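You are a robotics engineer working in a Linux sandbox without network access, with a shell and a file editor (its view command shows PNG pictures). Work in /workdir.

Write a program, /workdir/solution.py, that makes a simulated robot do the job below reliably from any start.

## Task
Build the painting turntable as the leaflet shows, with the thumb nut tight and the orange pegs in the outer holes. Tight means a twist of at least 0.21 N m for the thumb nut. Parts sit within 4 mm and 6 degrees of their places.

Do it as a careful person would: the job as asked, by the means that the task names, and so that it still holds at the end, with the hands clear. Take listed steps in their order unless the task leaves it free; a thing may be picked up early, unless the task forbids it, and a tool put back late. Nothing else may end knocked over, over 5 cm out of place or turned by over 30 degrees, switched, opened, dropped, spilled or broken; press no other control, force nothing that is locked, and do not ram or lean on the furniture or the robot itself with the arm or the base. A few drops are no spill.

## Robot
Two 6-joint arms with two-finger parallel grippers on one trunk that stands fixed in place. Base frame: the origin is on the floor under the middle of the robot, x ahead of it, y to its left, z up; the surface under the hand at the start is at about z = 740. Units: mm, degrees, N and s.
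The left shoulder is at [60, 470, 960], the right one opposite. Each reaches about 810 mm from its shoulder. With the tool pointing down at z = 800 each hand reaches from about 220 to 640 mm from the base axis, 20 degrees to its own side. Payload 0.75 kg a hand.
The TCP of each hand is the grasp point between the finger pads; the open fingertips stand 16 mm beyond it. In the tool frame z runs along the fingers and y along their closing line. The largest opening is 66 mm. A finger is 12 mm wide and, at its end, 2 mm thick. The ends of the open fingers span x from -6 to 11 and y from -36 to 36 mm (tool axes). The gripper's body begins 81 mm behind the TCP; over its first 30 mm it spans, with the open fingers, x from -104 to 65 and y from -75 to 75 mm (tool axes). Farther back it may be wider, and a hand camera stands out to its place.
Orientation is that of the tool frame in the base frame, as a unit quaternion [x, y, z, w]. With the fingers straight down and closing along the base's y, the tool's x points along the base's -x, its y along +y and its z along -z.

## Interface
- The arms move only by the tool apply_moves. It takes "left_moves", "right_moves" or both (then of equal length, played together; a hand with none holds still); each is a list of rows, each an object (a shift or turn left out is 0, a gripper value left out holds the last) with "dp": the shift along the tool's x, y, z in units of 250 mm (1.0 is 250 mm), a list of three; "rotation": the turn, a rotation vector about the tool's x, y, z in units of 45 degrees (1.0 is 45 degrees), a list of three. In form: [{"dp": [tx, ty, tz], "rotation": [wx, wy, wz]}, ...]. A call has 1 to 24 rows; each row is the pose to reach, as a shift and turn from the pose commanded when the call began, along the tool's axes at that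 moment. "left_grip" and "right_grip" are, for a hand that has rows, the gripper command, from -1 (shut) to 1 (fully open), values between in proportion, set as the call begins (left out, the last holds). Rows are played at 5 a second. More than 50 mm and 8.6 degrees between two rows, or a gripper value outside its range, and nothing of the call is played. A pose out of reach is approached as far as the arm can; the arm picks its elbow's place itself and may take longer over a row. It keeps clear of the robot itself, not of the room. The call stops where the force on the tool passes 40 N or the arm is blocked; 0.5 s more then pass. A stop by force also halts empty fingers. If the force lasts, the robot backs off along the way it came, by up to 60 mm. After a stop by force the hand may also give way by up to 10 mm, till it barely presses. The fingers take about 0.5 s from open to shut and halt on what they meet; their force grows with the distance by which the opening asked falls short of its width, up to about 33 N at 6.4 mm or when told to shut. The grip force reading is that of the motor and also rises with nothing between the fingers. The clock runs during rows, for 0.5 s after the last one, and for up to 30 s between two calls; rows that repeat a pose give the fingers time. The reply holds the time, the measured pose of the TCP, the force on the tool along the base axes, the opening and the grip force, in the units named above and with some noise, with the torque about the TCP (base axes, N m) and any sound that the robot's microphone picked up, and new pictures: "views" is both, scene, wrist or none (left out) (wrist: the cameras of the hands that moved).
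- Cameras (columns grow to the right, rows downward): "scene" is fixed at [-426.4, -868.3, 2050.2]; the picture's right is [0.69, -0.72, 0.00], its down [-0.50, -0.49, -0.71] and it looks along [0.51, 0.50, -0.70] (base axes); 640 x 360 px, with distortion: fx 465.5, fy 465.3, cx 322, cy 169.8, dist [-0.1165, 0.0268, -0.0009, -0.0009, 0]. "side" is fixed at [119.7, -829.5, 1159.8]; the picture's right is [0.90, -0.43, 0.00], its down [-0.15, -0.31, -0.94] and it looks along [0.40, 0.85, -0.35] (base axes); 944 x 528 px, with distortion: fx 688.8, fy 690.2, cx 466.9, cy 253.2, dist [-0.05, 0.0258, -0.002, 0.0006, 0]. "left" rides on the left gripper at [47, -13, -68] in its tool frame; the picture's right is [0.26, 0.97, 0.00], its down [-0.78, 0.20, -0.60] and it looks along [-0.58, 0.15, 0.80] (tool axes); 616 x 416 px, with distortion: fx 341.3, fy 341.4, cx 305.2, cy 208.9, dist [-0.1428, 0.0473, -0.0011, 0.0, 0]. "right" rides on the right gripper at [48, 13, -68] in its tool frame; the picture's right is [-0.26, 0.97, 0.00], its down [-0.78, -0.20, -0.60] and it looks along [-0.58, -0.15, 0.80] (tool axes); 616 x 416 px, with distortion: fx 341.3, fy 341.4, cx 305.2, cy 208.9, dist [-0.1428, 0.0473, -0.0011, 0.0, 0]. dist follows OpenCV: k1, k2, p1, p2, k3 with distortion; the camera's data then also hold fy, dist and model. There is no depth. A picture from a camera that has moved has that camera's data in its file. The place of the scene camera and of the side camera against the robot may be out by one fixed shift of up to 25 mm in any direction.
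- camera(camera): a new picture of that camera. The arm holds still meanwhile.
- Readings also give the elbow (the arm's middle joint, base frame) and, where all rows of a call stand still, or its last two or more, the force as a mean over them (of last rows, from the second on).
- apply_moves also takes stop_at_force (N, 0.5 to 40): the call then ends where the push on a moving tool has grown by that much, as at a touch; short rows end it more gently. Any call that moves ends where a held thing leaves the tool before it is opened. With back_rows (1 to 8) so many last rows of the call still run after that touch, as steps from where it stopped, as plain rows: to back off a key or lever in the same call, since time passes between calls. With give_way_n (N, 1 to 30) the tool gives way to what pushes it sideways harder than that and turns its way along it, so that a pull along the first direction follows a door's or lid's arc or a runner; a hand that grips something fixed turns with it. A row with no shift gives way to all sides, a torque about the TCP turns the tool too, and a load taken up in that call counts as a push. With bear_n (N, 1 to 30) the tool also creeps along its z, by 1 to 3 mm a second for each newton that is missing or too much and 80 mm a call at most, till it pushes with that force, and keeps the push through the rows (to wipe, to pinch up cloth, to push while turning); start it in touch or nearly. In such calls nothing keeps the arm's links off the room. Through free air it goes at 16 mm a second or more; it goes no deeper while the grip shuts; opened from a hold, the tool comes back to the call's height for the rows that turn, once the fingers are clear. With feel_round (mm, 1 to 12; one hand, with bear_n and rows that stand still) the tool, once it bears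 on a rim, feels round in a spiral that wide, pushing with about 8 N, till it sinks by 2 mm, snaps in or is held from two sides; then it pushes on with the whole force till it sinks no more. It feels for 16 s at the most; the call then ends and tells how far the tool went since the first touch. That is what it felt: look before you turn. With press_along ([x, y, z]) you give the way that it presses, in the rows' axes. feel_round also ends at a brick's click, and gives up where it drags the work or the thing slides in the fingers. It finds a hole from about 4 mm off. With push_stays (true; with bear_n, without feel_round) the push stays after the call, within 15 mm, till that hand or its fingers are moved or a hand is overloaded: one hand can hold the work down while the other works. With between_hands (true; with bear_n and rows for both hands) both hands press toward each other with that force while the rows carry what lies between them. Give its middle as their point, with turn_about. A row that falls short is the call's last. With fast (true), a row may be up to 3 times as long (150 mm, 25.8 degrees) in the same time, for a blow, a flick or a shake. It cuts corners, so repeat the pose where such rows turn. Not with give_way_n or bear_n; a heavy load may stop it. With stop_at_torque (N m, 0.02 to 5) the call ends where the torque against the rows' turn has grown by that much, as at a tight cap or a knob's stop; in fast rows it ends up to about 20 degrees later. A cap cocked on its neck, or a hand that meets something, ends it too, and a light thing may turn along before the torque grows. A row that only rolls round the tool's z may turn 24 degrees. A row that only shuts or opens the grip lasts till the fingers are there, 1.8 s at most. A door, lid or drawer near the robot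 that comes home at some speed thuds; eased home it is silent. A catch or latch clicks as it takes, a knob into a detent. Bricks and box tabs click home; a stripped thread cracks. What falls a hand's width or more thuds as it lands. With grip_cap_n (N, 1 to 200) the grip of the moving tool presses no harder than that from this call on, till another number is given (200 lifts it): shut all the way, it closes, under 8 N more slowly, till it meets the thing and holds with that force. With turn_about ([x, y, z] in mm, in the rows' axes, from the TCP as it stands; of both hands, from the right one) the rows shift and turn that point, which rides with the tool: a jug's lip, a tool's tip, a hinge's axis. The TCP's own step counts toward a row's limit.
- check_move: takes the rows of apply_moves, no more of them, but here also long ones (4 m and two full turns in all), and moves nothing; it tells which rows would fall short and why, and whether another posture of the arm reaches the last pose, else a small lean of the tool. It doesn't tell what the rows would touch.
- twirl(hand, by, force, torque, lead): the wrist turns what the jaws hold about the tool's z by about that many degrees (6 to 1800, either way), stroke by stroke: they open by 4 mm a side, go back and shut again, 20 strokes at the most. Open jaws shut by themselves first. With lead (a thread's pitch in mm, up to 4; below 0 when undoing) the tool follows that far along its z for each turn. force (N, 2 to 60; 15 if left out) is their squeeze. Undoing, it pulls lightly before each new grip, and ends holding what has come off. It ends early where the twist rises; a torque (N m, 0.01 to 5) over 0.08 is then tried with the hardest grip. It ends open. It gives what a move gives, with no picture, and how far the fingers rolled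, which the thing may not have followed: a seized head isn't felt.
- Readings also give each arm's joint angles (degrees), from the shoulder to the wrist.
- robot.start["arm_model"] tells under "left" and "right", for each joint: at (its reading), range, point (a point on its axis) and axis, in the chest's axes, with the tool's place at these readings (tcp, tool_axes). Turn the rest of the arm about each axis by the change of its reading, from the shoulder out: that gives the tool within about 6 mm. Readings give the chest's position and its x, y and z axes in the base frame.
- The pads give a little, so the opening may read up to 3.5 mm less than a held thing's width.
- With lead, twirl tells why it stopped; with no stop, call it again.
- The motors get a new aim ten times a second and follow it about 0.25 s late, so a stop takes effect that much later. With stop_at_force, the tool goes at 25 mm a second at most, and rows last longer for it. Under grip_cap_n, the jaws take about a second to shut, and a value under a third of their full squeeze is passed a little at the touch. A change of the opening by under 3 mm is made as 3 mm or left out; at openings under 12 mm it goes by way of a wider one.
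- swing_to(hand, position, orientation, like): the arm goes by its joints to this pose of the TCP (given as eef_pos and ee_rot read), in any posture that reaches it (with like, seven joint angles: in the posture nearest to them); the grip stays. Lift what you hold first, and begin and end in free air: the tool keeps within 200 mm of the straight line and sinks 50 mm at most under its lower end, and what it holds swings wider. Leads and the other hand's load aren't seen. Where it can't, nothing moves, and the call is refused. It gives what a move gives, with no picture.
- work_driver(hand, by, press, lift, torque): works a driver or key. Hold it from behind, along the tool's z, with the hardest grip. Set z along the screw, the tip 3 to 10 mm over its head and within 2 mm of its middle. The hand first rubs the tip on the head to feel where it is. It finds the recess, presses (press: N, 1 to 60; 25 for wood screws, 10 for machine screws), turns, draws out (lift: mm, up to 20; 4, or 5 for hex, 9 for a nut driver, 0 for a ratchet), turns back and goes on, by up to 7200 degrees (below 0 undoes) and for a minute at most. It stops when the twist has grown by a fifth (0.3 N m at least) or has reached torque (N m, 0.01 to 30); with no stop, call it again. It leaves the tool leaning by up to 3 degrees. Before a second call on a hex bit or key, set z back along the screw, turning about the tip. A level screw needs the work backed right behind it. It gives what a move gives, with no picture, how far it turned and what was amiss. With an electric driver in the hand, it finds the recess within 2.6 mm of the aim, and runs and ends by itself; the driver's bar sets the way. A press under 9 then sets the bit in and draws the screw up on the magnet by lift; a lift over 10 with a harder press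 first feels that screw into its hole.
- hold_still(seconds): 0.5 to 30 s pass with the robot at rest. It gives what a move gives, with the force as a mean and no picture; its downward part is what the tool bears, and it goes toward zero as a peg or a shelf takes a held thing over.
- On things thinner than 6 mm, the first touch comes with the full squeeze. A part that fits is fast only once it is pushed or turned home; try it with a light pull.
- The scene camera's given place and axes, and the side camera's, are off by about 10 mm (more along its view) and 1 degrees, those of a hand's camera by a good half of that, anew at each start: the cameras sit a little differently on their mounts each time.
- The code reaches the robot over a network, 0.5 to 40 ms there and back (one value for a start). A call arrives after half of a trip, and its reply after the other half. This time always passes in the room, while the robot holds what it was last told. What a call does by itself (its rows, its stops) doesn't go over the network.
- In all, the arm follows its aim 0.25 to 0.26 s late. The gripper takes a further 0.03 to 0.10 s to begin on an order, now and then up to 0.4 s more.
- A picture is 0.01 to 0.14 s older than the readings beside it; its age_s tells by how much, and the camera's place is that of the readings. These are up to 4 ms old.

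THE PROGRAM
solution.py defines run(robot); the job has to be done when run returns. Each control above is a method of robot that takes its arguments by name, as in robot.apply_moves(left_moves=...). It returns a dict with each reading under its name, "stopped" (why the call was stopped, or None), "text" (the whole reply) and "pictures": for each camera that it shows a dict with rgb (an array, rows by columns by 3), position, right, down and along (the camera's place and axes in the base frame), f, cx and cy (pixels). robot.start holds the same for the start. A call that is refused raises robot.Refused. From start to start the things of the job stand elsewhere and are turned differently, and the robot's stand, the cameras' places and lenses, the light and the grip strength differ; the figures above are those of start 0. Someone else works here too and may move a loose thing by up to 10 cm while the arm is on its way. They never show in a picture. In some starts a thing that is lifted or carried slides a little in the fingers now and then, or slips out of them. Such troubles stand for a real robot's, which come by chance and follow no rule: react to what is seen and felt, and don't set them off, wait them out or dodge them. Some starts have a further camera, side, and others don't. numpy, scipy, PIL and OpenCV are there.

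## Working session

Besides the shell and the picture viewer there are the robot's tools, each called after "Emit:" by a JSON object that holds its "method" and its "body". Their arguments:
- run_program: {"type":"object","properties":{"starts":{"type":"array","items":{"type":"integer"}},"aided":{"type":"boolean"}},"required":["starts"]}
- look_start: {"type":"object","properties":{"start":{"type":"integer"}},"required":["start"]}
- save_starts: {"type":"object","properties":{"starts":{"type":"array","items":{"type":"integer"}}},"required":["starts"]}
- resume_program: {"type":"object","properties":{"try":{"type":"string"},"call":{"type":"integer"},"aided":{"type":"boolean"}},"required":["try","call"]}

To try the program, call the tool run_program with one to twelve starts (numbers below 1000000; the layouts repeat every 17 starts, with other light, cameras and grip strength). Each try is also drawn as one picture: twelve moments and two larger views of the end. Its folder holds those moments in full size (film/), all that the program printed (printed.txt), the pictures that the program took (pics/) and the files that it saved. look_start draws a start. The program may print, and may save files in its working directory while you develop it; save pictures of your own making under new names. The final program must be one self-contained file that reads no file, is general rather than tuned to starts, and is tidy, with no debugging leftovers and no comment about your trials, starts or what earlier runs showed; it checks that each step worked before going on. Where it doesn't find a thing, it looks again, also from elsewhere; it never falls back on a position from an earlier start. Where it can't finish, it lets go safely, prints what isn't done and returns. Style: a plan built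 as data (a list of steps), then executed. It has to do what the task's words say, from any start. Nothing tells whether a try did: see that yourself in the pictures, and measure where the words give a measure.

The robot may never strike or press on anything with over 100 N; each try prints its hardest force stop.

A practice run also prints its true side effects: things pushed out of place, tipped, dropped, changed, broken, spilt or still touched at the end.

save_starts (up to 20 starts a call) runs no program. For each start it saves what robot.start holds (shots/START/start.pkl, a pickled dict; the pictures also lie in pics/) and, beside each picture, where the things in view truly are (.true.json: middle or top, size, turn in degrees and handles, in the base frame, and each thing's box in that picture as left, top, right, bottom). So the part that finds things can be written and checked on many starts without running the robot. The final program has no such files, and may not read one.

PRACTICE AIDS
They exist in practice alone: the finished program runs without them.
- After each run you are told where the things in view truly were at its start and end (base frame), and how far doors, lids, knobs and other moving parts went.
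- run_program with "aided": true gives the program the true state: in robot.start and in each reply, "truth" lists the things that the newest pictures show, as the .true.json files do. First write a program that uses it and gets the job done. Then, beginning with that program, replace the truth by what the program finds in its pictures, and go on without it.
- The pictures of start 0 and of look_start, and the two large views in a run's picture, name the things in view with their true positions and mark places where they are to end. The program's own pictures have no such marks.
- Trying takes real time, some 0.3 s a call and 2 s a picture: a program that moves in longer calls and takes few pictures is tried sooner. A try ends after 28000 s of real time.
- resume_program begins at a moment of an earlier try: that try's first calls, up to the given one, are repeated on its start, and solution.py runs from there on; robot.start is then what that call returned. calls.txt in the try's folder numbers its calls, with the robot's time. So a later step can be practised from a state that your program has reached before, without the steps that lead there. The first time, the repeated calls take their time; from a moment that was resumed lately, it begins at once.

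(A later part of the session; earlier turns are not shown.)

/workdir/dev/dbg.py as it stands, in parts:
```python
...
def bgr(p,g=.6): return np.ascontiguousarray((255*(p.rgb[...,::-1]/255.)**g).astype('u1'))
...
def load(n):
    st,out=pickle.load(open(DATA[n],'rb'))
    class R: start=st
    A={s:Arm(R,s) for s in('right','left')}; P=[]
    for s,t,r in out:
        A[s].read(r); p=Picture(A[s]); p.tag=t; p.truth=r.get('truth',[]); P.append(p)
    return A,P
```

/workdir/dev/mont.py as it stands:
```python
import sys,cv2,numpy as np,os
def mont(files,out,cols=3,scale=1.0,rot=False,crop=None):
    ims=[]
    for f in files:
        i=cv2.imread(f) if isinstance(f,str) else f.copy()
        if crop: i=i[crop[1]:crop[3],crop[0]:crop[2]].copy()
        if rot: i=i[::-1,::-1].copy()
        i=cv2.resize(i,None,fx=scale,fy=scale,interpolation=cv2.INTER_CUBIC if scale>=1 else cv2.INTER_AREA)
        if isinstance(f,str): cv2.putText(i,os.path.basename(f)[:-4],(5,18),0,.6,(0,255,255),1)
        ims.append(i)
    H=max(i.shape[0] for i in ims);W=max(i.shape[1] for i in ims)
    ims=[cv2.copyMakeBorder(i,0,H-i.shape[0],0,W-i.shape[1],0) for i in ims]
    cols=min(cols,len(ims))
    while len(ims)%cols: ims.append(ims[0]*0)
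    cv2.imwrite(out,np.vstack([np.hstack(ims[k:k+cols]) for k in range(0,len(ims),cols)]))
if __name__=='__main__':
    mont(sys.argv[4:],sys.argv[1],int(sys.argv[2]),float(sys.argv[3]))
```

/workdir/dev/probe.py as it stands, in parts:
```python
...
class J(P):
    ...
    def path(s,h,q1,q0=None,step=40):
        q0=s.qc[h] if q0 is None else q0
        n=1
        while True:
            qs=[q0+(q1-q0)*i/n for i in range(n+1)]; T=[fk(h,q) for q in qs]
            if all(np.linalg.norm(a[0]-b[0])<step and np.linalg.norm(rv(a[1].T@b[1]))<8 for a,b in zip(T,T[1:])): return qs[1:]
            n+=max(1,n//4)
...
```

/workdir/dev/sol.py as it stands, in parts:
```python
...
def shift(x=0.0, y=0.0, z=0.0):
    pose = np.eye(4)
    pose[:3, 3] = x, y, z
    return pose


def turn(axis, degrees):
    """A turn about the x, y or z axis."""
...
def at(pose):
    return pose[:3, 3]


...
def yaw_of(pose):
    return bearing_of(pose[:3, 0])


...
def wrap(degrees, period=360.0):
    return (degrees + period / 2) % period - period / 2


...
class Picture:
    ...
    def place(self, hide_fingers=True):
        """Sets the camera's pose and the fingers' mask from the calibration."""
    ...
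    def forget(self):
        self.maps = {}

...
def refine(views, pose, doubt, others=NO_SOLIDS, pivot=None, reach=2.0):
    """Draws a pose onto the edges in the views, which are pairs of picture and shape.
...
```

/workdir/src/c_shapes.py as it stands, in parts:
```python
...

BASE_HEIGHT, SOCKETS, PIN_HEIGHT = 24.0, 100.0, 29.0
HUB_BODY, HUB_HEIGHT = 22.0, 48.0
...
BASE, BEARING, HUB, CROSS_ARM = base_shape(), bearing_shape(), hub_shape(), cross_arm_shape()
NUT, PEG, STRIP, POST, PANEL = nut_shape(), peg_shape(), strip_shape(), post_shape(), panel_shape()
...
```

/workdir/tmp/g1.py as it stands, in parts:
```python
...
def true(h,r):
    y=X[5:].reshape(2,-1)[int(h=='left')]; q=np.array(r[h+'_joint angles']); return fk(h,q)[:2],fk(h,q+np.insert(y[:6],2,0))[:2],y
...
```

```bash
cd /workdir && cat src/e_calibration.py dev/dbg.py tmp/t1.py solution.py build.py
```

```text
# ---------------------------------------------------------------- calibration

def carried(pose):
    """Takes a small step in a frame at this pose to the same step in the outer axes."""
    turned = pose[:3, :3]
    lever = np.radians(np.cross(at(pose), turned.T).T)
    return np.block([[turned, lever], [np.zeros((3, 3)), turned]])


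class Calibration:
    """Finds each joint's offset and each camera's mount from the fingers and the base."""

    JOINT_DOUBT = [1.2, 1.0, 1.0, 2.5, 2.5, 2.5]
    MOUNT_DOUBT = [7.0, 7.0, 7.0, 0.8, 0.8, 0.8]
    BASE_DOUBT = [60.0, 60.0, 2.0, 6.0]
    STRAY = np.array([0.35, 0.35, 0.35, 0.06, 0.06, 0.06])

    def __init__(self, arms):
        self.arms = arms
        self.given = [arm.mount.copy() for arm in arms]
        self.values = np.zeros(12 * len(arms))
        self.doubts = np.tile(self.JOINT_DOUBT + self.MOUNT_DOUBT, len(arms))
        self.places = []
        self.sightings = {}

    def new_place(self, pose):
        """The base stands somewhere else from now on."""
        self.places.append(shift(*pose[:2, 3], TABLE + BASE_HEIGHT) @ turn('z', yaw_of(pose)))
        self.values = np.r_[self.values, np.zeros(4)]
        self.doubts = np.r_[self.doubts, self.BASE_DOUBT]

    def base(self, place=-1, values=None):
        values = (self.values if values is None else values)[12 * len(self.arms):].reshape(-1, 4)
        return shift(*values[place, :3]) @ self.places[place] @ turn('z', values[place, 3])

    def note(self, key, picture, place, fit, stray):
        """Keeps where the camera was against the base (or the fingers: place None)."""
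        to_camera = carried(inv(picture.pose) @ fit.pose)
        spread_ = to_camera @ inv(fit.certainty + 1e-3 * np.eye(6)) @ to_camera.T
        weight = np.linalg.cholesky(inv(spread_ + np.diag(stray ** 2))).T
        self.sightings[key] = (self.arms.index(picture.arm), picture.joints, place,
                               inv(picture.pose) @ fit.pose, weight)

    def see_fingers(self, pictures):
        arm = pictures[0].arm
        for picture in pictures:
            picture.place(hide_fingers=False)
            picture.pose = arm.mount.copy()
        pose = np.eye(4)
        if arm.side not in self.sightings:
            shape, first = fingertips_shape(pictures[0].width), pictures[:1]
            for half, fineness in ((21.0, 1.5), (3.0, 0.5)):
                steps = grid(x=(half, fineness), y=(half, fineness))
                depths = [shift(z=z) @ pose for z in spread(half, 2 * fineness)]
                pose, _ = seek(shape, depths, first, steps, fineness, pivot=np.eye(4))
        views = [(picture, fingertips_shape(picture.width)) for picture in pictures]
        fit = refine(views, pose, [3, 3, 3, 1, 0.5, 1.5], pivot=pose, reach=1.5)
        if fit.match > 0.5:
            self.note(arm.side, pictures[0], None, fit, np.array([0.1, 0.1, 0.1, 0.05, 0.05, 0.05]))
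            self.solve()
        for picture in pictures:
            picture.place()
        return fit.match > 0.5

    def see_base(self, picture, swing):
        """Fits the base, which may seem to be out by this many degrees."""
        picture.place()
        pose = self.base()
        while swing > 0.5:
            fineness = max(swing / 12, 0.2)
            steps = grid(rx=(swing, fineness), ry=(swing, fineness))
            middle = shift(*at(pose))
            depths = [between(middle, shift(*at(picture.pose)), share) @ inv(middle) @ pose @ turn('z', yaw)
                      for share in spread(swing / 250, 0.02) for yaw in spread(swing / 2, 2.0)]
            pose, _ = seek(BASE, depths, [picture], steps, 5 * fineness, pivot=picture.pose)
            doubt = [10, 10, 10, swing / 2, swing / 2, swing / 2]
            pose = refine([(picture, BASE)], pose, doubt, pivot=pose, reach=10 * fineness).pose
            swing /= 4
        fit = refine([(picture, BASE)], pose, [5, 5, 5, 2, 2, 2], pivot=pose, reach=2.5)
        picture.forget()
        self.sightings.pop(id(picture), None)
        if fit.good(0.6, 0.25):
            self.note(id(picture), picture, len(self.places) - 1, fit, self.STRAY)
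            self.solve()
        return fit

    def misses(self, values):
        result = []
        for index, joints, place, seen, weight in self.sightings.values():
            own = values[12 * index:12 * index + 12]
            camera = self.given[index] @ motion(own[6:])
            if place is not None:
                tool = self.arms[index].chain(joints + own[:6])[-1]
                camera = inv(self.base(place, values)) @ tool @ camera
            result.append(weight @ step_of(seen @ camera))
        return np.array(result)

    def solve(self):
        for _ in range(2):
            misses = self.misses(self.values)
            slopes = np.stack([(self.misses(self.values + 0.01 * nudge) - misses) / 0.01
                               for nudge in np.eye(len(self.values))], 2)
            change = np.zeros(len(self.values))
            for tolerance in (1e6, 100, 30, 10, 4, 4):
                trust = 1 / (1 + np.square(misses + slopes @ change).mean(1) / tolerance)
                normal = np.einsum('n,nij,nik->jk', trust, slopes, slopes) + np.diag(self.doubts ** -2)
                pull = np.einsum('n,nij,ni->j', trust, slopes, misses) + self.values / self.doubts ** 2
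                change = -np.linalg.solve(normal, pull)
            self.values = self.values + change
        for arm, given, own in zip(self.arms, self.given, np.split(self.values, [12, 24])):
            arm.offsets, arm.mount = own[:6], given @ motion(own[6:])
import os
os.environ.setdefault('OMP_NUM_THREADS','1'); os.environ.setdefault('OPENBLAS_NUM_THREADS','1')
import sys,pickle,glob,time
from sol import *
from mont import mont
cv2.setNumThreads(1)
np.set_printoptions(suppress=True,precision=2,linewidth=200)
def bgr(p,g=.6): return np.ascontiguousarray((255*(p.rgb[...,::-1]/255.)**g).astype('u1'))
def draw(im,p,shape,pose,col=(0,0,255),others=NO_SOLIDS,s=1,o=(0,0)):
    si=Sight(p,shape,pose,others)
    for u in p.project(put(pose,si.edges[:,:3])):
        u=(u-o+.5)*s-.5; cv2.circle(im,(int(u[0]*16),int(u[1]*16)),10 if s==1 else 18,col,-1,cv2.LINE_AA,4)
    return im
def maskline(im,p):
    cv2.drawContours(im,cv2.findContours(p.free,1,2)[0],-1,(255,255,0),1); return im
def crop(p,shape,pose,size=300,others=NO_SOLIDS,pad=1.25,text='',dots=True,centre=None,half=None):
    u=p.project(shape.points_at(pose)); u=np.clip(u,0,[616,416]); c=(u.min(0)+u.max(0))/2; h=max(np.ptp(u,axis=0).max()/2*pad,15)
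    if centre is not None: c=p.project(np.array(centre,float)); h=half*p.scale(np.array(centre,float))
    s=size/2/h; o=c-h; M=np.array([[s,0,(-o[0]+.5)*s-.5],[0,s,(-o[1]+.5)*s-.5]]); im=cv2.warpAffine(bgr(p),M,(size,size),flags=cv2.INTER_CUBIC)
    if dots: draw(im,p,shape,pose,others=others,s=s+1e-6,o=o)
    cv2.putText(im,text,(2,12),0,.42,(0,255,255),1); return im
DATA={int(f.split('start')[1].split('/')[0]):f for f in sorted(glob.glob('/workdir/runs/01[012]_*/data.pkl'))}
def load(n):
    st,out=pickle.load(open(DATA[n],'rb'))
    class R: start=st
    A={s:Arm(R,s) for s in('right','left')}; P=[]
    for s,t,r in out:
        A[s].read(r); p=Picture(A[s]); p.tag=t; p.truth=r.get('truth',[]); P.append(p)
    return A,P
import sys; sys.path.insert(0,'/workdir/dev')
from dbg import *
for n in map(int,sys.argv[1:]) if sys.argv[1:] else DATA:
    t0=time.time(); A,P=load(n); C=Calibration(list(A.values())); C.new_place(shift(550,0,764)); ims=[]; M=[]
    for a in A.values():
        L=[p for p in P if p.arm is a and p.tag!='survey']
        ok=C.see_fingers([L[0],L[3]])
        for k,p in enumerate([p for p in L if p.tag=='cal']):
            f=C.see_base(p,(14,8,6,6,4,4,3,3,3)[k]); M.append(f.match); ims.append(maskline(draw(bgr(p),p,BASE,f.pose if 0 else C.base()) if p.place() is None else 0,p))
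        ok2=C.see_fingers(L)
    print(n,'%.1fs'%(time.time()-t0),ok,ok2,(np.array(M)*100).astype(int),'rms',np.sqrt((C.misses(C.values)**2).mean(1)).max().round(2),np.sqrt((C.misses(C.values)**2).mean()).round(2),at(C.base()),yaw_of(C.base()).round(1)); print('   ',C.values[:24].round(1))
    pickle.dump({s:(a.offsets,a.mount) for s,a in A.items()}|{'base':C.base()},open(f'tmp/cal_{n}.pkl','wb'))
mont(ims[:4]+ims[9:13]+[maskline(bgr(P[3],.4),P[3]),maskline(bgr(P[20],.4),P[20]),maskline(bgr(P[5],.4),P[5]),maskline(bgr(P[22],.4),P[22])],'tmp/a.png',4,.75)
import sys,pickle,time; sys.path.insert(0,'/workdir/dev')
from sol import *
def view(arm,target,az,slant,dist,roll):
    cam=shift(*target)@turn('z',-arm.sign*az)@turn('y',-slant)@DOWN@turn('z',90-arm.sign*roll)@shift(z=-dist)
    return cam@inv(arm.mount)
CAL=[(30,40,340,0),(20,58,380,30),(0,45,300,0),(80,30,300,150),(140,15,230,-90),(100,45,300,-90),(60,45,380,-90),(60,15,230,-90),(-20,45,380,120)]
def run(robot):
    A={s:Arm(robot,s) for s in('right','left')}; out=[]; t0=time.time()
    def park(a):
        p=np.array([250,a.sign*440,1020]); a.follow([a.joints_for(shift(*p)@turn('z',bearing_of(p-a.shoulder))@DOWN)])
    def go(a,q):
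        low=min(at(a.pose_at(x))[2] for x in np.linspace(a.joints,q,12))
        if low<885: print('low',low)
        a.follow([q])
    def shot(a,tag): a.look(); out.append((a.side,tag,a.reply))
    park(A['left'])
    for a in A.values():
        for i,v in enumerate(CAL):
            q=a.joints_for(view(a,[550,0,764],*v))
            if q is None: print('skip',v); continue
            go(a,q); shot(a,'cal')
            if i==2: a.grip(30); shot(a,'grip'); a.grip(66)
        for x,y in ([(320,-40),(330,-260),(330,-470),(560,-480),(540,-260),(720,-240),(720,-440)] if a.side=='right' else [(430,200),(430,390),(700,400),(680,250)]):
            az=-a.sign*bearing_of(np.array([x,y,0])-a.shoulder)
            for sl in range(0,60,5):
                q=a.joints_for(view(a,[x,y,750],az,sl,330 if a.side=='right' else 360,150),-2)
                if q is not None: break
            go(a,q); shot(a,'survey')
        park(a)
    pickle.dump((robot.start,out),open('data.pkl','wb')); print(time.time()-t0)
import glob,sys
src=''.join(open(f).read() for f in sorted(glob.glob('/workdir/src/[a-z]_*.py')))
open('/workdir/dev/sol.py','w').write(src)
if 'final' in sys.argv: open('/workdir/solution.py','w').write(src)
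```

View /workdir/start0/pics/000_side.png

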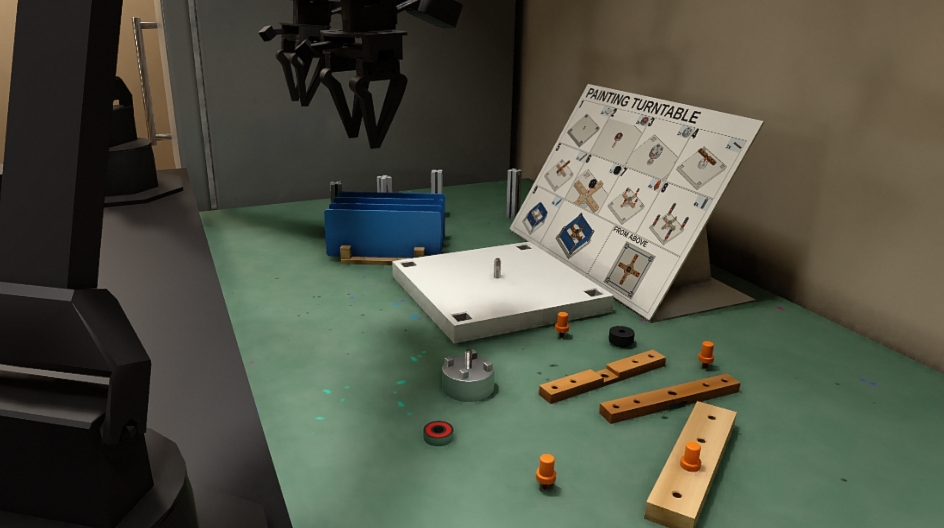

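```bash
cd /workdir && ls runs | head -80; ls shots; ls pics | head -30; cat shots/3/pics/*right.true.json 2>/dev/null | head -c 3000; ls shots/3 shots/3/pics
```

```text
001_start0
003_start3
004_start3
005_start3
006_start3
007_start4
008_start4
009_start3
010_start17
010_start18
011_start19
011_start20
011_start21
011_start22
011_start23
011_start24
011_start25
011_start26
012_start27
012_start28
012_start29
012_start30
012_start31
012_start32
012_start33
012_start34
012_start35
012_start36
012_start40
012_start41
0
1
10
11
12
13
14
15
16
2
3
4
5
6
7
8
9
{"time_s": 0.0, "things": [{"name": "ball bearing", "centre": [384.0, -469.0, 744.0], "size": [30.0, 30.0, 9.0], "yaw": 37.0, "tilt": 0, "foot_top_z": [740.0, 749.0], "box": [81, 157, 108, 182]}, {"name": "turntable hub", "centre": [537.0, -248.0, 764.0], "size": [58.0, 58.0, 48.0], "yaw": -6.0, "tilt": 0, "foot_top_z": [740.0, 788.0], "box": [272, 206, 319, 254]}, {"name": "cross arm", "centre": [554.0, -316.0, 746.0], "size": [170.0, 22.0, 12.0], "yaw": -2.0, "tilt": 0, "foot_top_z": [740.0, 752.0], "box": [220, 192, 282, 293]}, {"name": "cross arm", "centre": [610.0, -369.0, 746.0], "size": [170.0, 22.0, 12.0], "yaw": -2.0, "tilt": 180, "foot_top_z": [740.0, 752.0], "box": [204, 235, 263, 321]}, {"name": "canvas peg", "centre": [425.0, -310.0, 756.0], "size": [18.0, 18.0, 33.0], "yaw": 44.0, "tilt": 0, "foot_top_z": [740.0, 773.0], "box": [204, 160, 223, 181]}, {"name": "grooved post", "centre": [368.0, 333.0, 788.0], "size": [20.0, 20.0, 96.0], "yaw": -104.0, "tilt": 0, "foot_top_z": [740.0, 836.0]}, {"name": "splash panel", "centre": [507.0, 270.0, 788.0], "size": [188.0, 3.0, 80.0], "yaw": 15.0, "tilt": 0, "foot_top_z": [748.0, 828.0]}, {"name": "canvas peg", "centre": [548.0, -425.0, 763.0], "size": [18.0, 18.0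, 33.0], "yaw": -90.0, "tilt": 0, "foot_top_z": [747.0, 780.0], "box": [176, 260, 187, 279]}, {"name": "grooved post", "centre": [584.0, 369.0, 788.0], "size": [20.0, 20.0, 96.0], "yaw": -82.0, "tilt": 0, "foot_top_z": [740.0, 836.0]}, {"name": "splash panel", "centre": [517.0, 235.0, 788.0], "size": [188.0, 3.0, 80.0], "yaw": 15.0, "tilt": 0, "foot_top_z": [748.0, 828.0]}, {"name": "canvas peg", "centre": [593.0, -426.0, 763.0], "size": [18.0, 18.0, 33.0], "yaw": -90.0, "tilt": 0, "foot_top_z": [747.0, 780.0], "box": [187, 282, 202, 300]}, {"name": "grooved post", "centre": [721.0, 258.0, 788.0], "size": [20.0, 20.0, 96.0], "yaw": -94.0, "tilt": 0, "foot_top_z": [740.0, 836.0]}, {"name": "splash panel", "centre": [526.0, 201.0, 788.0], "size": [188.0, 3.0, 80.0], "yaw": 15.0, "tilt": 0, "foot_top_z": [748.0, 828.0]}, {"name": "canvas peg", "centre": [558.0, -186.0, 756.0], "size": [18.0, 18.0, 33.0], "yaw": 151.0, "tilt": 0, "foot_top_z": [740.0, 773.0], "box": [340, 225, 354, 246]}, {"name": "grooved post", "centre": [785.0, 309.0, 788.0], "size": [20.0, 20.0, 96.0], "yaw": -77.0, "tilt": 0, "foot_top_z": [740.0, 836.0]}, {"name": "splash panel", "centre": [536.0, 166.0, 788.0], "size": [188.0, 3.0, 80.0], "yaw": 15.0, "tilt": 0, "foot_top_z": [748.0, 828.0]}]}shots/3:
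pics
start.pkl

shots/3/pics:
000_left.json
000_left.png
000_left.true.json
000_right.json
000_right.png
000_right.true.json
000_scene.json
000_scene.png
000_scene.true.json
000_side.json
000_side.png
000_side.true.json
```

```bash
cd /workdir && python3 build.py && (python3 tmp/t1.py 17 18 19 20 21 22 23 24 25 26 27 > tmp/o1.txt 2>&1 &  python3 tmp/t1.py 28 29 30 31 32 33 34 35 36 40 41 > tmp/o2.txt 2>&1; wait; cat tmp/o1.txt tmp/o2.txt)
```

```text
17 17.7s True True [89 84 86 84 88 82 82 86 87 89 88 93 85 96 88 85 94 87] rms 1.58 1.04 [560.21  23.15 768.3 ] 0.8
    [ 1.6 -0.1  0.3 -2.8 -2.2 -2.7 -3.6 -1.8  5.1 -0.5 -0.4  0.2  1.6 -0.1 -0.4 -3.1  2.   0.3 -1.2 -4.7  1.9  0.3  0.2  0.4]
18 16.9s True True [88 88 91 88 94 89 85 84 89 65 88 90 88 94 88 80 86 89] rms 7.03 2.02 [554.91  18.91 767.51] -0.1
    [ 0.7  0.2 -0.2 -2.3  1.6  0.8  3.1  8.2 -0.7 -0.3  0.4  0.5 -1.8  0.2  0.2  4.6  0.2  1.3 -0.4  2.5 -4.  -1.  -0.1 -0.3]
19 11.9s True True [88 88 88 87 90 88 83 85 88 88 87 89 88 92 86 80 84 88] rms 1.47 0.88 [563.79  19.73 768.43] 0.1
    [ 0.7  0.1 -0.1 -1.9 -1.2  1.8 -0.   1.7 -3.8  0.3 -0.6  0.7 -0.4  0.1 -0.3  1.1 -0.9 -0.4  1.4 -1.  -1.9 -0.1  0.  -0.2]
20 11.8s True True [72 89 90 89 97 90 85 94 87 83 85 85 87 90 83 82 81 86] rms 7.84 1.97 [558.6  -36.88 768.22] -1.0
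    [-1.3  0.2 -0.4  1.1  2.8  2.5  2.1  2.5 12.5  0.5  0.7 -0.  -1.2  0.2 -0.1  1.1 -1.8 -0.8  2.9 -3.3  4.9  0.4  0.   0.2]
21 12.5s True True [85 85 86 86 88 83 82 85 85 90 89 90 83 93 88 82 89 87] rms 1.1 0.79 [562.21  15.52 767.58] -0.5
    [-1.  -0.2  0.2  1.6  0.7 -1.3 -0.9 -1.9 -4.9 -0.  -0.1 -0.5  0.6 -0.3  0.4 -2.8 -1.7 -0.5  2.6 -0.4  1.3 -0.6 -0.1  0.4]
22 11.7s True True [84 85 86 84 88 83 84 84 85 87 88 89 83 97 89 80 89 89] rms 1.44 0.98 [559.11  18.75 768.08] 0.1
    [-0.7 -0.3  0.5  1.4  0.1 -5.  -0.4  3.1  2.3  0.2 -0.2  0.8  0.4  0.  -0.5 -1.7  0.9 -0.4  1.7  3.8  5.8 -0.7 -0.1 -0.1]
23 11.6s True True [64 52 72 92 90 88 86 89 86 70 87 89 90 85 88 85 85 87] rms 11.97 4.18 [558.31 -40.89 767.98] -1.1
    [-0.   0.4 -0.4 -3.2  3.3 -0.   1.1  0.3 12.6 -0.   1.1  0.1 -0.5 -0.3  0.4 -1.8 -2.6 -2.  -3.2 -1.2 -4.4 -0.7 -0.2  0.1]
24 13.4s True True [87 85 89 87 90 86 82 84 86 91 88 91 88 97 89 85 86 89] rms 1.27 0.82 [559.79  19.5  768.67] -0.3
    [-0.7 -0.4  0.3  1.6  0.2  0.6  0.  -2.  -0.1  0.   0.1  0.5 -1.3  0.5 -0.8  3.4  0.3 -1.2 -3.9  2.7 -3.3  0.3  0.  -0. ]
25 13.4s True True [88 86 88 85 87 84 81 82 85 87 88 91 85 94 89 81 90 86] rms 1.69 1.0 [560.57  19.11 768.15] -0.1
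    [-1.2 -0.4  0.5  2.9 -0.   0.9 -3.9  2.3 -9.1 -0.3 -0.5 -0.5  1.  -0.2  0.4 -2.7 -0.2 -1.3 -1.4 -2.7 -2.7 -0.  -0.2 -0.6]
26 13.0s True True [86 87 89 85 90 87 84 81 88 88 89 92 90 96 87 81 90 87] rms 1.62 1.22 [556.28  19.1  767.58] -0.0
    [ 1.2  0.4 -0.4 -3.4  1.   2.3  7.8  2.9  0.9  0.1  0.   0.3 -0.8  0.1  0.1  1.9  0.4  0.4 -4.3 -1.7 15.7  0.2  0.2 -0.6]
27 13.9s True True [86 83 92 89 95 89 84 92 85 87 88 92 89 97 89 83 93 87] rms 3.94 1.14 [559.37  22.59 767.73] 0.1
    [ 0.1 -0.3  0.3  0.7 -0.9 -0.6  3.9 -0.  12.9  0.2  0.2  0.1 -0.5  0.3 -0.4  2.   1.   1.1 -2.1  3.5  7.  -0.3  0.3 -0.3]
28 18.3s True True [88 89 90 89 92 90 84 90 85 86 87 92 86 95 90 84 92 87] rms 1.42 1.01 [558.59  24.63 768.4 ] 0.4
    [-0.3 -0.1 -0.3  2.4  0.1  2.3  0.3  1.9 -2.8  0.  -0.9 -0.1  1.2 -0.2  0.3 -1.6  1.7 -2.4  2.5  2.7 15.   0.5  0.3 -0.4]
29 16.8s True True [86 88 90 86 92 88 83 87 86 87 86 92 88 96 89 83 92 88] rms 1.39 0.88 [563.77  22.83 768.2 ] -0.0
    [-0.5 -0.2 -0.   2.1 -1.2 -3.1 -2.6  1.5 -0.9 -0.4 -0.2  0.1 -1.   0.1  0.2  3.6 -1.2  1.   4.2 -0.7  2.4  0.4  0.3 -0.3]
30 12.5s True True [90 86 88 87 93 86 83 85 85 88 88 91 87 99 89 83 94 86] rms 1.51 0.92 [561.09  21.76 768.44] 0.4
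    [ 0.2 -0.1  0.   0.2 -0.8 -0.5  2.7 -3.1  0.3  0.   0.1 -0.3  0.8 -0.1 -0.2 -1.9  0.5 -1.1 -3.4  0.7 15.  -0.3  0.1 -0.2]
31 11.8s True True [90 81 90 88 86 85 86 82 85 86 88 88 82 91 83 79 86 86] rms 1.76 0.97 [559.13  11.9  767.53] -1.0
    [ -2.   -0.4   0.6   2.6   2.5  -0.8  -3.3  -4.7 -14.    0.1   0.3   0.3  -0.4  -0.3   0.5  -1.4  -2.2  -0.7  -0.6  -0.1  -1.5  -0.    0.1  -0.1]
32 11.6s True True [86 89 91 87 92 85 82 87 86 66 87 92 86 90 88 82 89 88] rms 9.63 2.3 [558.74  17.67 768.01] -0.2
    [ 0.4  0.  -0.  -1.5  0.8 -1.2  2.1  1.9 -1.8 -0.7 -0.5 -0.3 -0.4  0.1 -0.1  0.4 -0.2  3.3 -2.5 -1.1 -9.1 -0.2  0.   0.2]
33 11.8s True True [86 87 91 86 91 87 83 87 86 90 87 95 87 94 89 83 89 90] rms 2.41 1.42 [555.45  18.81 767.79] -0.0
    [-0.2  0.1  0.3 -0.1  1.2  0.6  1.  -1.3  6.9  0.2  0.1 -0.  -0.2  0.1 -0.1  0.3  1.2  0.3  5.7 -5.5 -0.9 -0.3  0.3 -0.1]
34 12.7s True True [89 86 89 87 96 90 86 89 86 88 89 91 83 93 87 81 85 90] rms 1.56 1.01 [560.38  23.28 768.46] 0.8
    [ 1.6 -0.   0.2 -2.9 -2.2 -2.6 -0.3  3.3 10.9 -0.1  0.4  0.2  1.6 -0.1 -0.4 -3.1  2.   0.4  3.9  3.5 -7.1  0.1  0.4 -0.2]
35 12.5s True True [88 88 92 89 97 90 84 88 88 91 87 92 92 96 89 82 89 87] rms 1.92 1.32 [555.13  18.62 767.73] -0.2
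    [ 0.7  0.2 -0.1 -2.3  1.6  0.8  1.9  3.2 -1.3  0.4  0.1 -0.3 -1.8  0.2  0.1  4.6  0.3  1.3  0.1 -2.5  9.2  0.4  0.1  0.2]
36 13.0s True True [84 87 87 87 91 84 84 81 86 88 88 89 83 95 86 82 86 87] rms 1.36 0.9 [563.78  19.51 768.16] 0.0
    [ 0.7  0.2 -0.1 -1.9 -1.2  1.8  3.2  6.9  7.4 -0.2 -0.1  0.6 -0.4  0.2 -0.4  1.1 -0.9 -0.4  1.5  7.   1.5  0.1 -0.1 -0.8]
40 13.3s True True [67 62 89 93 95 90 84 90 87 84 85 88 86 91 86 83 82 87] rms 12.81 3.92 [558.19 -40.24 767.88] -1.0
    [ 0.   0.5 -0.4 -3.2  3.3  0.  -0.4  1.2  6.5  0.1  0.5  0.3 -0.4 -0.3  0.4 -1.9 -2.6 -2.   3.4  0.6  2.3  0.  -0.1 -0.4]
41 13.4s True True [86 88 88 86 88 86 83 86 87 90 88 90 87 95 88 83 89 88] rms 1.49 0.82 [559.59  19.4  768.7 ] -0.3
    [-0.7 -0.3  0.3  1.6  0.2  0.7  1.7  2.7  4.9  0.3  0.   0.1 -1.3  0.5 -0.8  3.4  0.3 -1.1 -2.3  1.5 -3.8  0.3  0.3  0.1]
```

```bash
cd /workdir && cat >> dev/dbg.py <<'EOF'
def loadc(n):
    A,P=load(n); c=pickle.load(open(f'/workdir/tmp/cal_{n}.pkl','rb'))
    for s,a in A.items(): a.offsets,a.mount=c[s]
    for p in P: p.place()
    return A,P,c['base']
def truth(n):
    import json
    try: return json.load(open(f'/workdir/shots/{n%17}/pics/000_scene.true.json'))['things']
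    except Exception: return []
EOF
cat > tmp/t2.py <<'EOF'
import sys; sys.path.insert(0,'/workdir/dev')
from dbg import *
ims=[]
for n in (20,22,26,29,31,33):
    A,P,B=loadc(n); S=[p for p in P if p.tag=='survey']
    ims+=[bgr(S[i],1) for i in (1,3,4,7)]
mont(ims,'tmp/a.png',4,.75)
EOF
python3 tmp/t2.py
```

```text
(no output)
```

View /workdir/tmp/a.png

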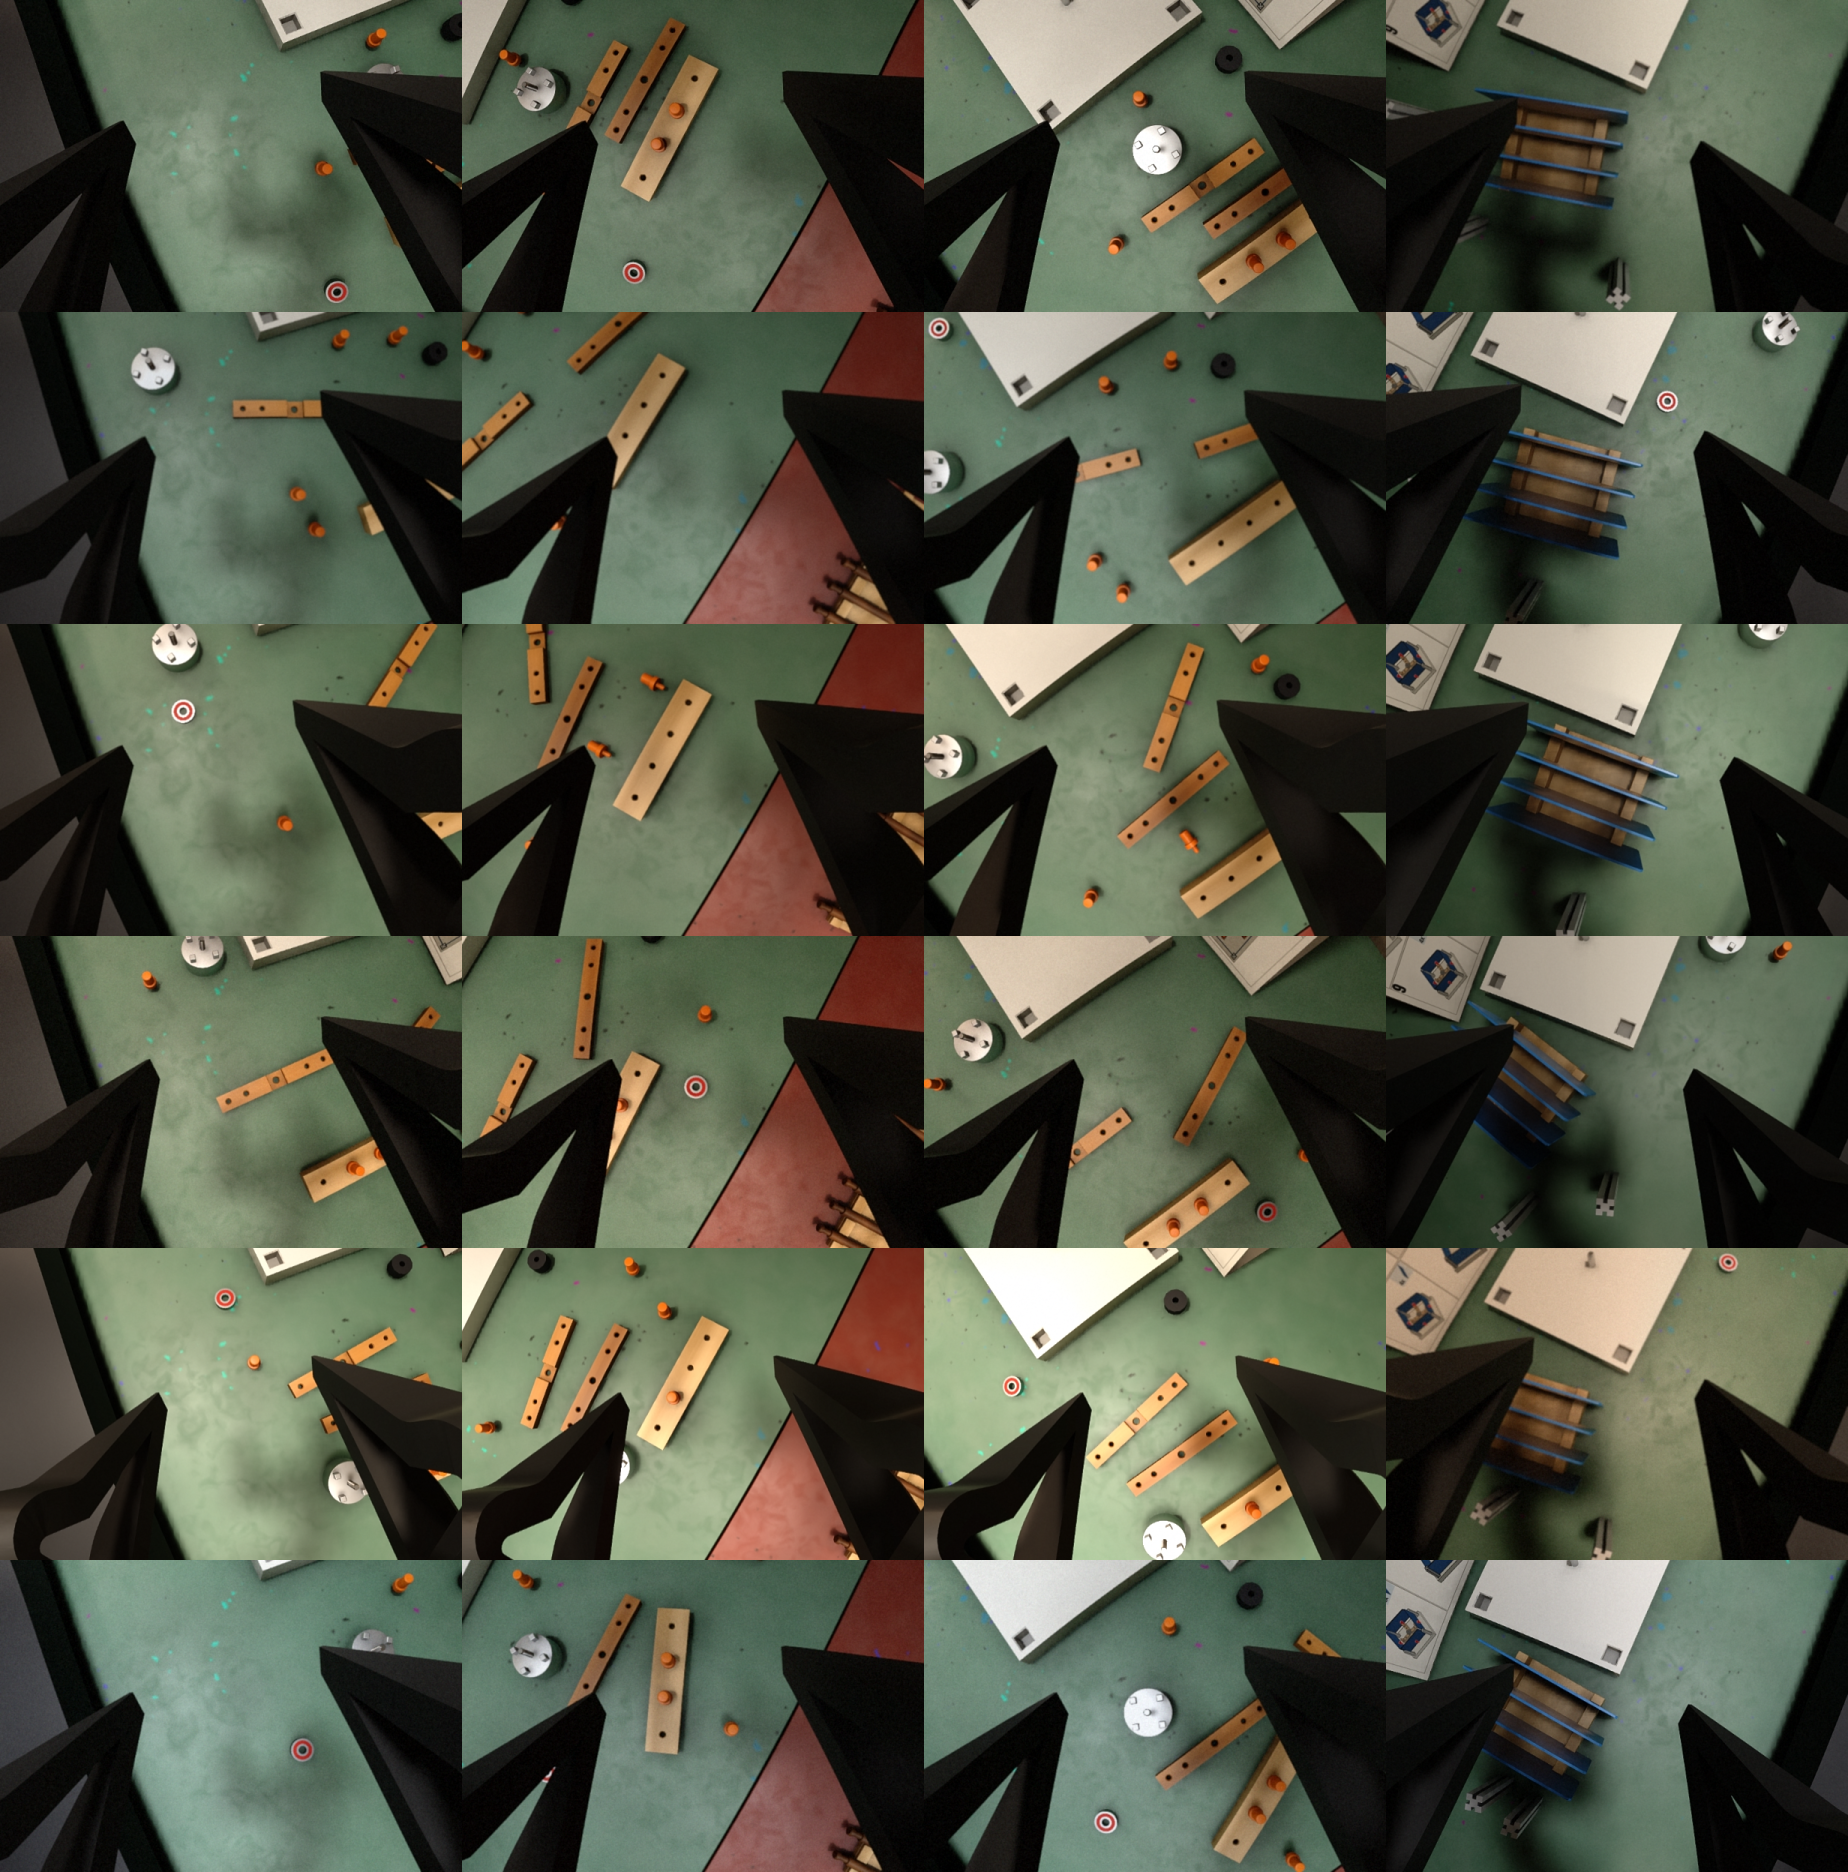

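```bash
cd /workdir && sed -i 's/^BASE_HEIGHT, SOCKETS, PIN_HEIGHT = 24.0/BASE_HEIGHT, SOCKETS, PIN_HEIGHT = 28.0/' src/c_shapes.py && python3 build.py && cat > tmp/t3.py <<'EOF'
import sys; sys.path.insert(0,'/workdir/dev')
from dbg import *
SH={'ball bearing':BEARING,'turntable hub':HUB,'cross arm':CROSS_ARM,'canvas peg':PEG,'grooved post':POST,'splash panel':PANEL}
def tpose(t):
    h=t['size'][2]
    return shift(*t['centre'])@turn('z',t['yaw'])@turn('x',t['tilt'])@shift(z=-h/2)
for n in (20,21,22,26,29,30):
    A,P,B=loadc(n)
    for t in truth(n):
        s=SH[t['name']]; T=tpose(t)
        if 20<t['tilt']<160: print(t); continue
        side='left' if s in(POST,PANEL) else 'right'
        L=[p for p in P if p.arm.side==side and p.tag!='grip']
        f=refine([(p,s) for p in L],T,[3,3,3,.01,.01,3],reach=2.5)
        print(n,t['name'].ljust(14),(at(f.pose)-at(T)).round(1),'%.1f'%wrap(yaw_of(f.pose)-yaw_of(T)),'m%.2f s%.2f'%(f.match,f.seen),t['centre'])
    for p in P: p.forget()
EOF
python3 tmp/t3.py
```

```text
20 ball bearing   [-1.4 -1.6 -0.9] 0.0 m0.53 s1.00 [384.0, -469.0, 744.0]
20 turntable hub  [-0.2  0.5 -0.9] 1.4 m0.25 s1.00 [537.0, -248.0, 764.0]
20 cross arm      [-0.4 -0.6 -1.9] 0.1 m0.31 s1.00 [554.0, -316.0, 746.0]
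20 cross arm      [ 0.6  0.1 -2.4] 0.3 m0.27 s1.00 [610.0, -369.0, 746.0]
20 canvas peg     [-0.4 -1.8 -1.6] -0.0 m0.33 s1.00 [425.0, -310.0, 756.0]
20 grooved post   [-1.  0. -5.] 0.1 m0.41 s0.97 [368.0, 333.0, 788.0]
20 splash panel   [-0.9  0.2 -1.1] -0.8 m0.13 s1.00 [507.0, 270.0, 788.0]
20 canvas peg     [-0.3 -0.5  0.1] -0.0 m0.22 s1.00 [548.0, -425.0, 763.0]
20 grooved post   [ 1.3  0.5 -1.7] -2.9 m0.38 s1.00 [584.0, 369.0, 788.0]
20 splash panel   [ 2.6 -0.  -0.5] -0.9 m0.29 s0.85 [517.0, 235.0, 788.0]
20 canvas peg     [-0.4  0.4  2.1] -0.0 m0.25 s1.00 [593.0, -426.0, 763.0]
20 grooved post   [ 0.8 -0.3  0.4] -3.0 m0.40 s1.00 [721.0, 258.0, 788.0]
20 splash panel   [ 0.8 -0.2 -1.8] -0.4 m0.17 s0.92 [526.0, 201.0, 788.0]
20 canvas peg     [-0.7  0.3 -0.9] -0.0 m0.22 s1.00 [558.0, -186.0, 756.0]
20 grooved post   [ 0.3 -0.1  0.5] -4.0 m0.37 s1.00 [785.0, 309.0, 788.0]
20 splash panel   [-0.2 -0.1 -3.2] 0.4 m0.21 s1.00 [536.0, 166.0, 788.0]
21 ball bearing   [ 0.8 -1.6 -0.6] 0.0 m0.88 s1.00 [288.0, -122.0, 744.0]
21 turntable hub  [ 0.5  0.4 -0.8] 0.1 m0.28 s1.00 [613.0, -492.0, 764.0]
21 cross arm      [ 0.3  0.5 -0.5] -0.7 m0.24 s1.00 [485.0, -211.0, 746.0]
21 cross arm      [0.4 1.3 1. ] -0.2 m0.27 s1.00 [571.0, -277.0, 746.0]
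21 canvas peg     [-2.5 -3.1 -0.1] -0.0 m0.82 s1.00 [431.0, -376.0, 756.0]
21 grooved post   [ 0.  -2.5  4. ] 0.3 m0.47 s1.00 [473.0, 398.0, 788.0]
21 splash panel   [ 3.2 -0.4 -1.1] -0.0 m0.50 s1.00 [490.0, 286.0, 788.0]
{'name': 'canvas peg', 'centre': [571.0, -336.0, 749.0], 'size': [18.0, 18.0, 33.0], 'yaw': -170.0, 'tilt': 99, 'foot_top_z': [734.0, 764.0], 'box': [337, 239, 344, 251]}
21 grooved post   [ 0.1  1.6 -0.9] -4.0 m0.23 s1.00 [447.0, 337.0, 788.0]
21 splash panel   [-0.7 -0.6 -1.7] -0.2 m0.49 s1.00 [490.0, 250.0, 788.0]
21 canvas peg     [-0.9 -3.9  1.5] -0.0 m0.45 s1.00 [700.0, -221.0, 756.0]
21 grooved post   [ 1.5 -0.7 -0.5] -1.3 m0.50 s1.00 [701.0, 337.0, 788.0]
21 splash panel   [ 1.2 -0.5 -1.9] -0.3 m0.38 s0.85 [491.0, 214.0, 788.0]
21 canvas peg     [ 0.4 -0.4 -1.7] -0.0 m0.28 s1.00 [755.0, -328.0, 756.0]
21 grooved post   [ 1.  -0.6  1.5] -1.0 m0.30 s1.00 [545.0, 433.0, 788.0]
21 splash panel   [ 2.6 -0.8 -2.6] -0.3 m0.38 s0.80 [491.0, 178.0, 788.0]
22 ball bearing   [-0.2 -0.9  0.3] 0.0 m0.67 s1.00 [398.0, 79.0, 744.0]
22 turntable hub  [-2.1 -1.5  1. ] 1.3 m0.72 s1.00 [290.0, -99.0, 764.0]
22 cross arm      [-1.8  0.2  1.4] -0.1 m0.63 s1.00 [452.0, -211.0, 746.0]
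22 cross arm      [-1.1 -0.4  0.4] 0.0 m0.42 s1.00 [682.0, -297.0, 746.0]
22 canvas peg     [-2.3 -1.2 -0.1] -0.0 m0.60 s1.00 [411.0, -319.0, 756.0]
22 grooved post   [-1.2  1.3 -3.3] -2.0 m0.47 s1.00 [458.0, 407.0, 788.0]
22 splash panel   [-0.8 -0.1 -2.3] -0.1 m0.56 s0.97 [471.0, 308.0, 788.0]
22 canvas peg     [-1.9 -1.4  1. ] 0.0 m0.59 s1.00 [418.0, -372.0, 756.0]
22 grooved post   [-1.  -1.3 -2.8] 0.0 m0.68 s1.00 [624.0, 318.0, 788.0]
22 splash panel   [ 0.6 -0.4 -1.9] -0.0 m0.47 s1.00 [478.0, 273.0, 788.0]
22 canvas peg     [-0.4 -0.8  0.3] -0.0 m0.62 s1.00 [549.0, -140.0, 756.0]
22 grooved post   [-0.7 -1.8 -2.6] -0.3 m0.73 s1.00 [659.0, 256.0, 788.0]
22 splash panel   [ 0.2 -0.1 -1.7] -0.0 m0.53 s0.92 [485.0, 237.0, 788.0]
22 canvas peg     [-2.2 -0.1  1.1] -0.0 m0.63 s1.00 [637.0, -160.0, 756.0]
22 grooved post   [-0.6  1.   1. ] -2.3 m0.48 s1.00 [654.0, 420.0, 788.0]
22 splash panel   [ 1.1 -0.8 -0.6] -0.5 m0.64 s0.81 [491.0, 202.0, 788.0]
26 ball bearing   [ 0.5 -0.1 -0.4] -0.0 m0.62 s1.00 [311.0, -164.0, 744.0]
26 turntable hub  [-0.9 -0.3 -0.8] -0.7 m0.36 s1.00 [333.0, -82.0, 764.0]
26 cross arm      [-2.2 -1.3 -1.7] 0.1 m0.83 s1.00 [614.0, -210.0, 746.0]
26 cross arm      [-2.6 -1.3 -2. ] 0.2 m0.90 s1.00 [543.0, -306.0, 746.0]
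26 canvas peg     [-3.  -2.  -0.2] -0.0 m0.81 s1.00 [381.0, -346.0, 756.0]
26 grooved post   [-2.2  1.  -2.3] -0.0 m0.93 s1.00 [422.0, 382.0, 788.0]
26 splash panel   [-2.6  0.1 -1.9] 0.3 m0.90 s1.00 [468.0, 285.0, 788.0]
{'name': 'canvas peg', 'centre': [529.0, -364.0, 749.0], 'size': [18.0, 18.0, 33.0], 'yaw': 6.0, 'tilt': 99, 'foot_top_z': [734.0, 764.0], 'box': [402, 226, 412, 233]}
26 grooved post   [-2.3  0.1  0.4] 1.7 m0.57 s1.00 [617.0, 316.0, 788.0]
26 splash panel   [-1.9  0.1 -2. ] 0.3 m0.75 s0.93 [469.0, 249.0, 788.0]
{'name': 'canvas peg', 'centre': [637.0, -382.0, 749.0], 'size': [18.0, 18.0, 33.0], 'yaw': 165.0, 'tilt': 99, 'foot_top_z': [734.0, 764.0], 'box': [424, 212, 433, 219]}
26 grooved post   [0.5 0.8 0.8] -3.0 m0.54 s1.00 [700.0, 269.0, 788.0]
26 splash panel   [-2.7 -0.1 -2.3] 0.3 m0.70 s0.88 [471.0, 213.0, 788.0]
26 canvas peg     [-3.3 -0.8 -1.2] -0.1 m0.82 s1.00 [736.0, -231.0, 756.0]
26 grooved post   [-2.6 -0.3 -2.1] -0.1 m0.91 s1.00 [672.0, 425.0, 788.0]
26 splash panel   [-1.5 -0.2 -2.1] 0.3 m0.79 s0.89 [472.0, 177.0, 788.0]
29 ball bearing   [ 0.8  0.4 -0.7] 0.0 m0.56 s1.00 [573.0, -480.0, 744.0]
29 turntable hub  [-0.   0.2 -1.4] -0.1 m0.26 s1.00 [381.0, -58.0, 764.0]
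29 cross arm      [3.4 2.3 0.2] 0.6 m0.91 s0.93 [410.0, -261.0, 746.0]
29 cross arm      [-1.7 -0.   0.2] -0.2 m0.71 s1.00 [607.0, -292.0, 746.0]
29 canvas peg     [1.5 0.5 1.8] 0.0 m0.45 s1.00 [298.0, -71.0, 756.0]
29 grooved post   [-0.3 -1.1  1.1] -0.4 m0.33 s1.00 [398.0, 323.0, 788.0]
29 splash panel   [ 1.4  1.3 -0. ] -0.1 m0.46 s0.92 [584.0, 297.0, 788.0]
29 canvas peg     [ 1.3 -0.6 -1.1] 0.0 m0.48 s1.00 [461.0, -412.0, 763.0]
29 grooved post   [ 1.  -0.1 -3.1] 8.0 m0.55 s1.00 [498.0, 406.0, 788.0]
29 splash panel   [ 2.   1.3 -0.9] 0.0 m0.54 s0.74 [574.0, 262.0, 788.0]
29 canvas peg     [ 2.4 -0.1  0.2] 0.0 m0.47 s1.00 [506.0, -410.0, 763.0]
29 grooved post   [-0.1  0.4  1.8] -1.4 m0.50 s1.00 [727.0, 326.0, 788.0]
29 splash panel   [ 0.9  0.2 -0.1] -0.4 m0.35 s0.82 [565.0, 227.0, 788.0]
29 canvas peg     [ 2.3 -0.3  0.6] 0.0 m0.44 s1.00 [660.0, -444.0, 756.0]
29 grooved post   [1.1 0.8 0.8] 2.1 m0.48 s1.00 [728.0, 381.0, 788.0]
29 splash panel   [ 1.9 -0.1 -0.6] -0.4 m0.40 s1.00 [555.0, 193.0, 788.0]
30 ball bearing   [0.  0.1 0.7] 0.0 m0.49 s1.00 [632.0, -272.0, 744.0]
30 turntable hub  [1.8 0.5 3.5] 1.0 m0.79 s1.00 [331.0, -176.0, 764.0]
30 cross arm      [ 1.4  1.3 -0.3] -0.0 m0.88 s1.00 [501.0, -176.0, 746.0]
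30 cross arm      [1.8 1.7 0.7] -0.2 m0.90 s0.94 [571.0, -327.0, 746.0]
30 canvas peg     [2.  1.5 0.8] -0.0 m0.87 s1.00 [423.0, -450.0, 756.0]
30 grooved post   [-1.9  0.5  1.4] 0.1 m0.71 s0.94 [516.0, 436.0, 788.0]
30 splash panel   [-0.1  0.1  1.8] 0.8 m0.72 s1.00 [468.0, 296.0, 788.0]
30 canvas peg     [2.  1.3 1. ] -0.0 m0.86 s1.00 [540.0, -415.0, 763.0]
30 grooved post   [-1.1  0.7 -0.5] -2.7 m0.70 s1.00 [598.0, 272.0, 788.0]
30 splash panel   [0.3 0.3 1.8] 0.7 m0.70 s0.95 [463.0, 260.0, 788.0]
30 canvas peg     [1.1 2.3 0.8] -0.0 m0.80 s1.00 [627.0, -155.0, 756.0]
30 grooved post   [-1.6  0.4  1.1] -2.1 m0.79 s1.00 [553.0, 362.0, 788.0]
30 splash panel   [-2.7  0.2  0.7] -0.5 m0.49 s0.99 [457.0, 224.0, 788.0]
{'name': 'canvas peg', 'centre': [643.0, -348.0, 749.0], 'size': [18.0, 18.0, 33.0], 'yaw': 11.0, 'tilt': 99, 'foot_top_z': [734.0, 764.0], 'box': [385, 258, 394, 272]}
30 grooved post   [-0.4  1.9  3.5] 0.0 m0.89 s1.00 [793.0, 334.0, 788.0]
30 splash panel   [-0.3  0.5  1. ] 0.7 m0.78 s1.00 [452.0, 189.0, 788.0]
```

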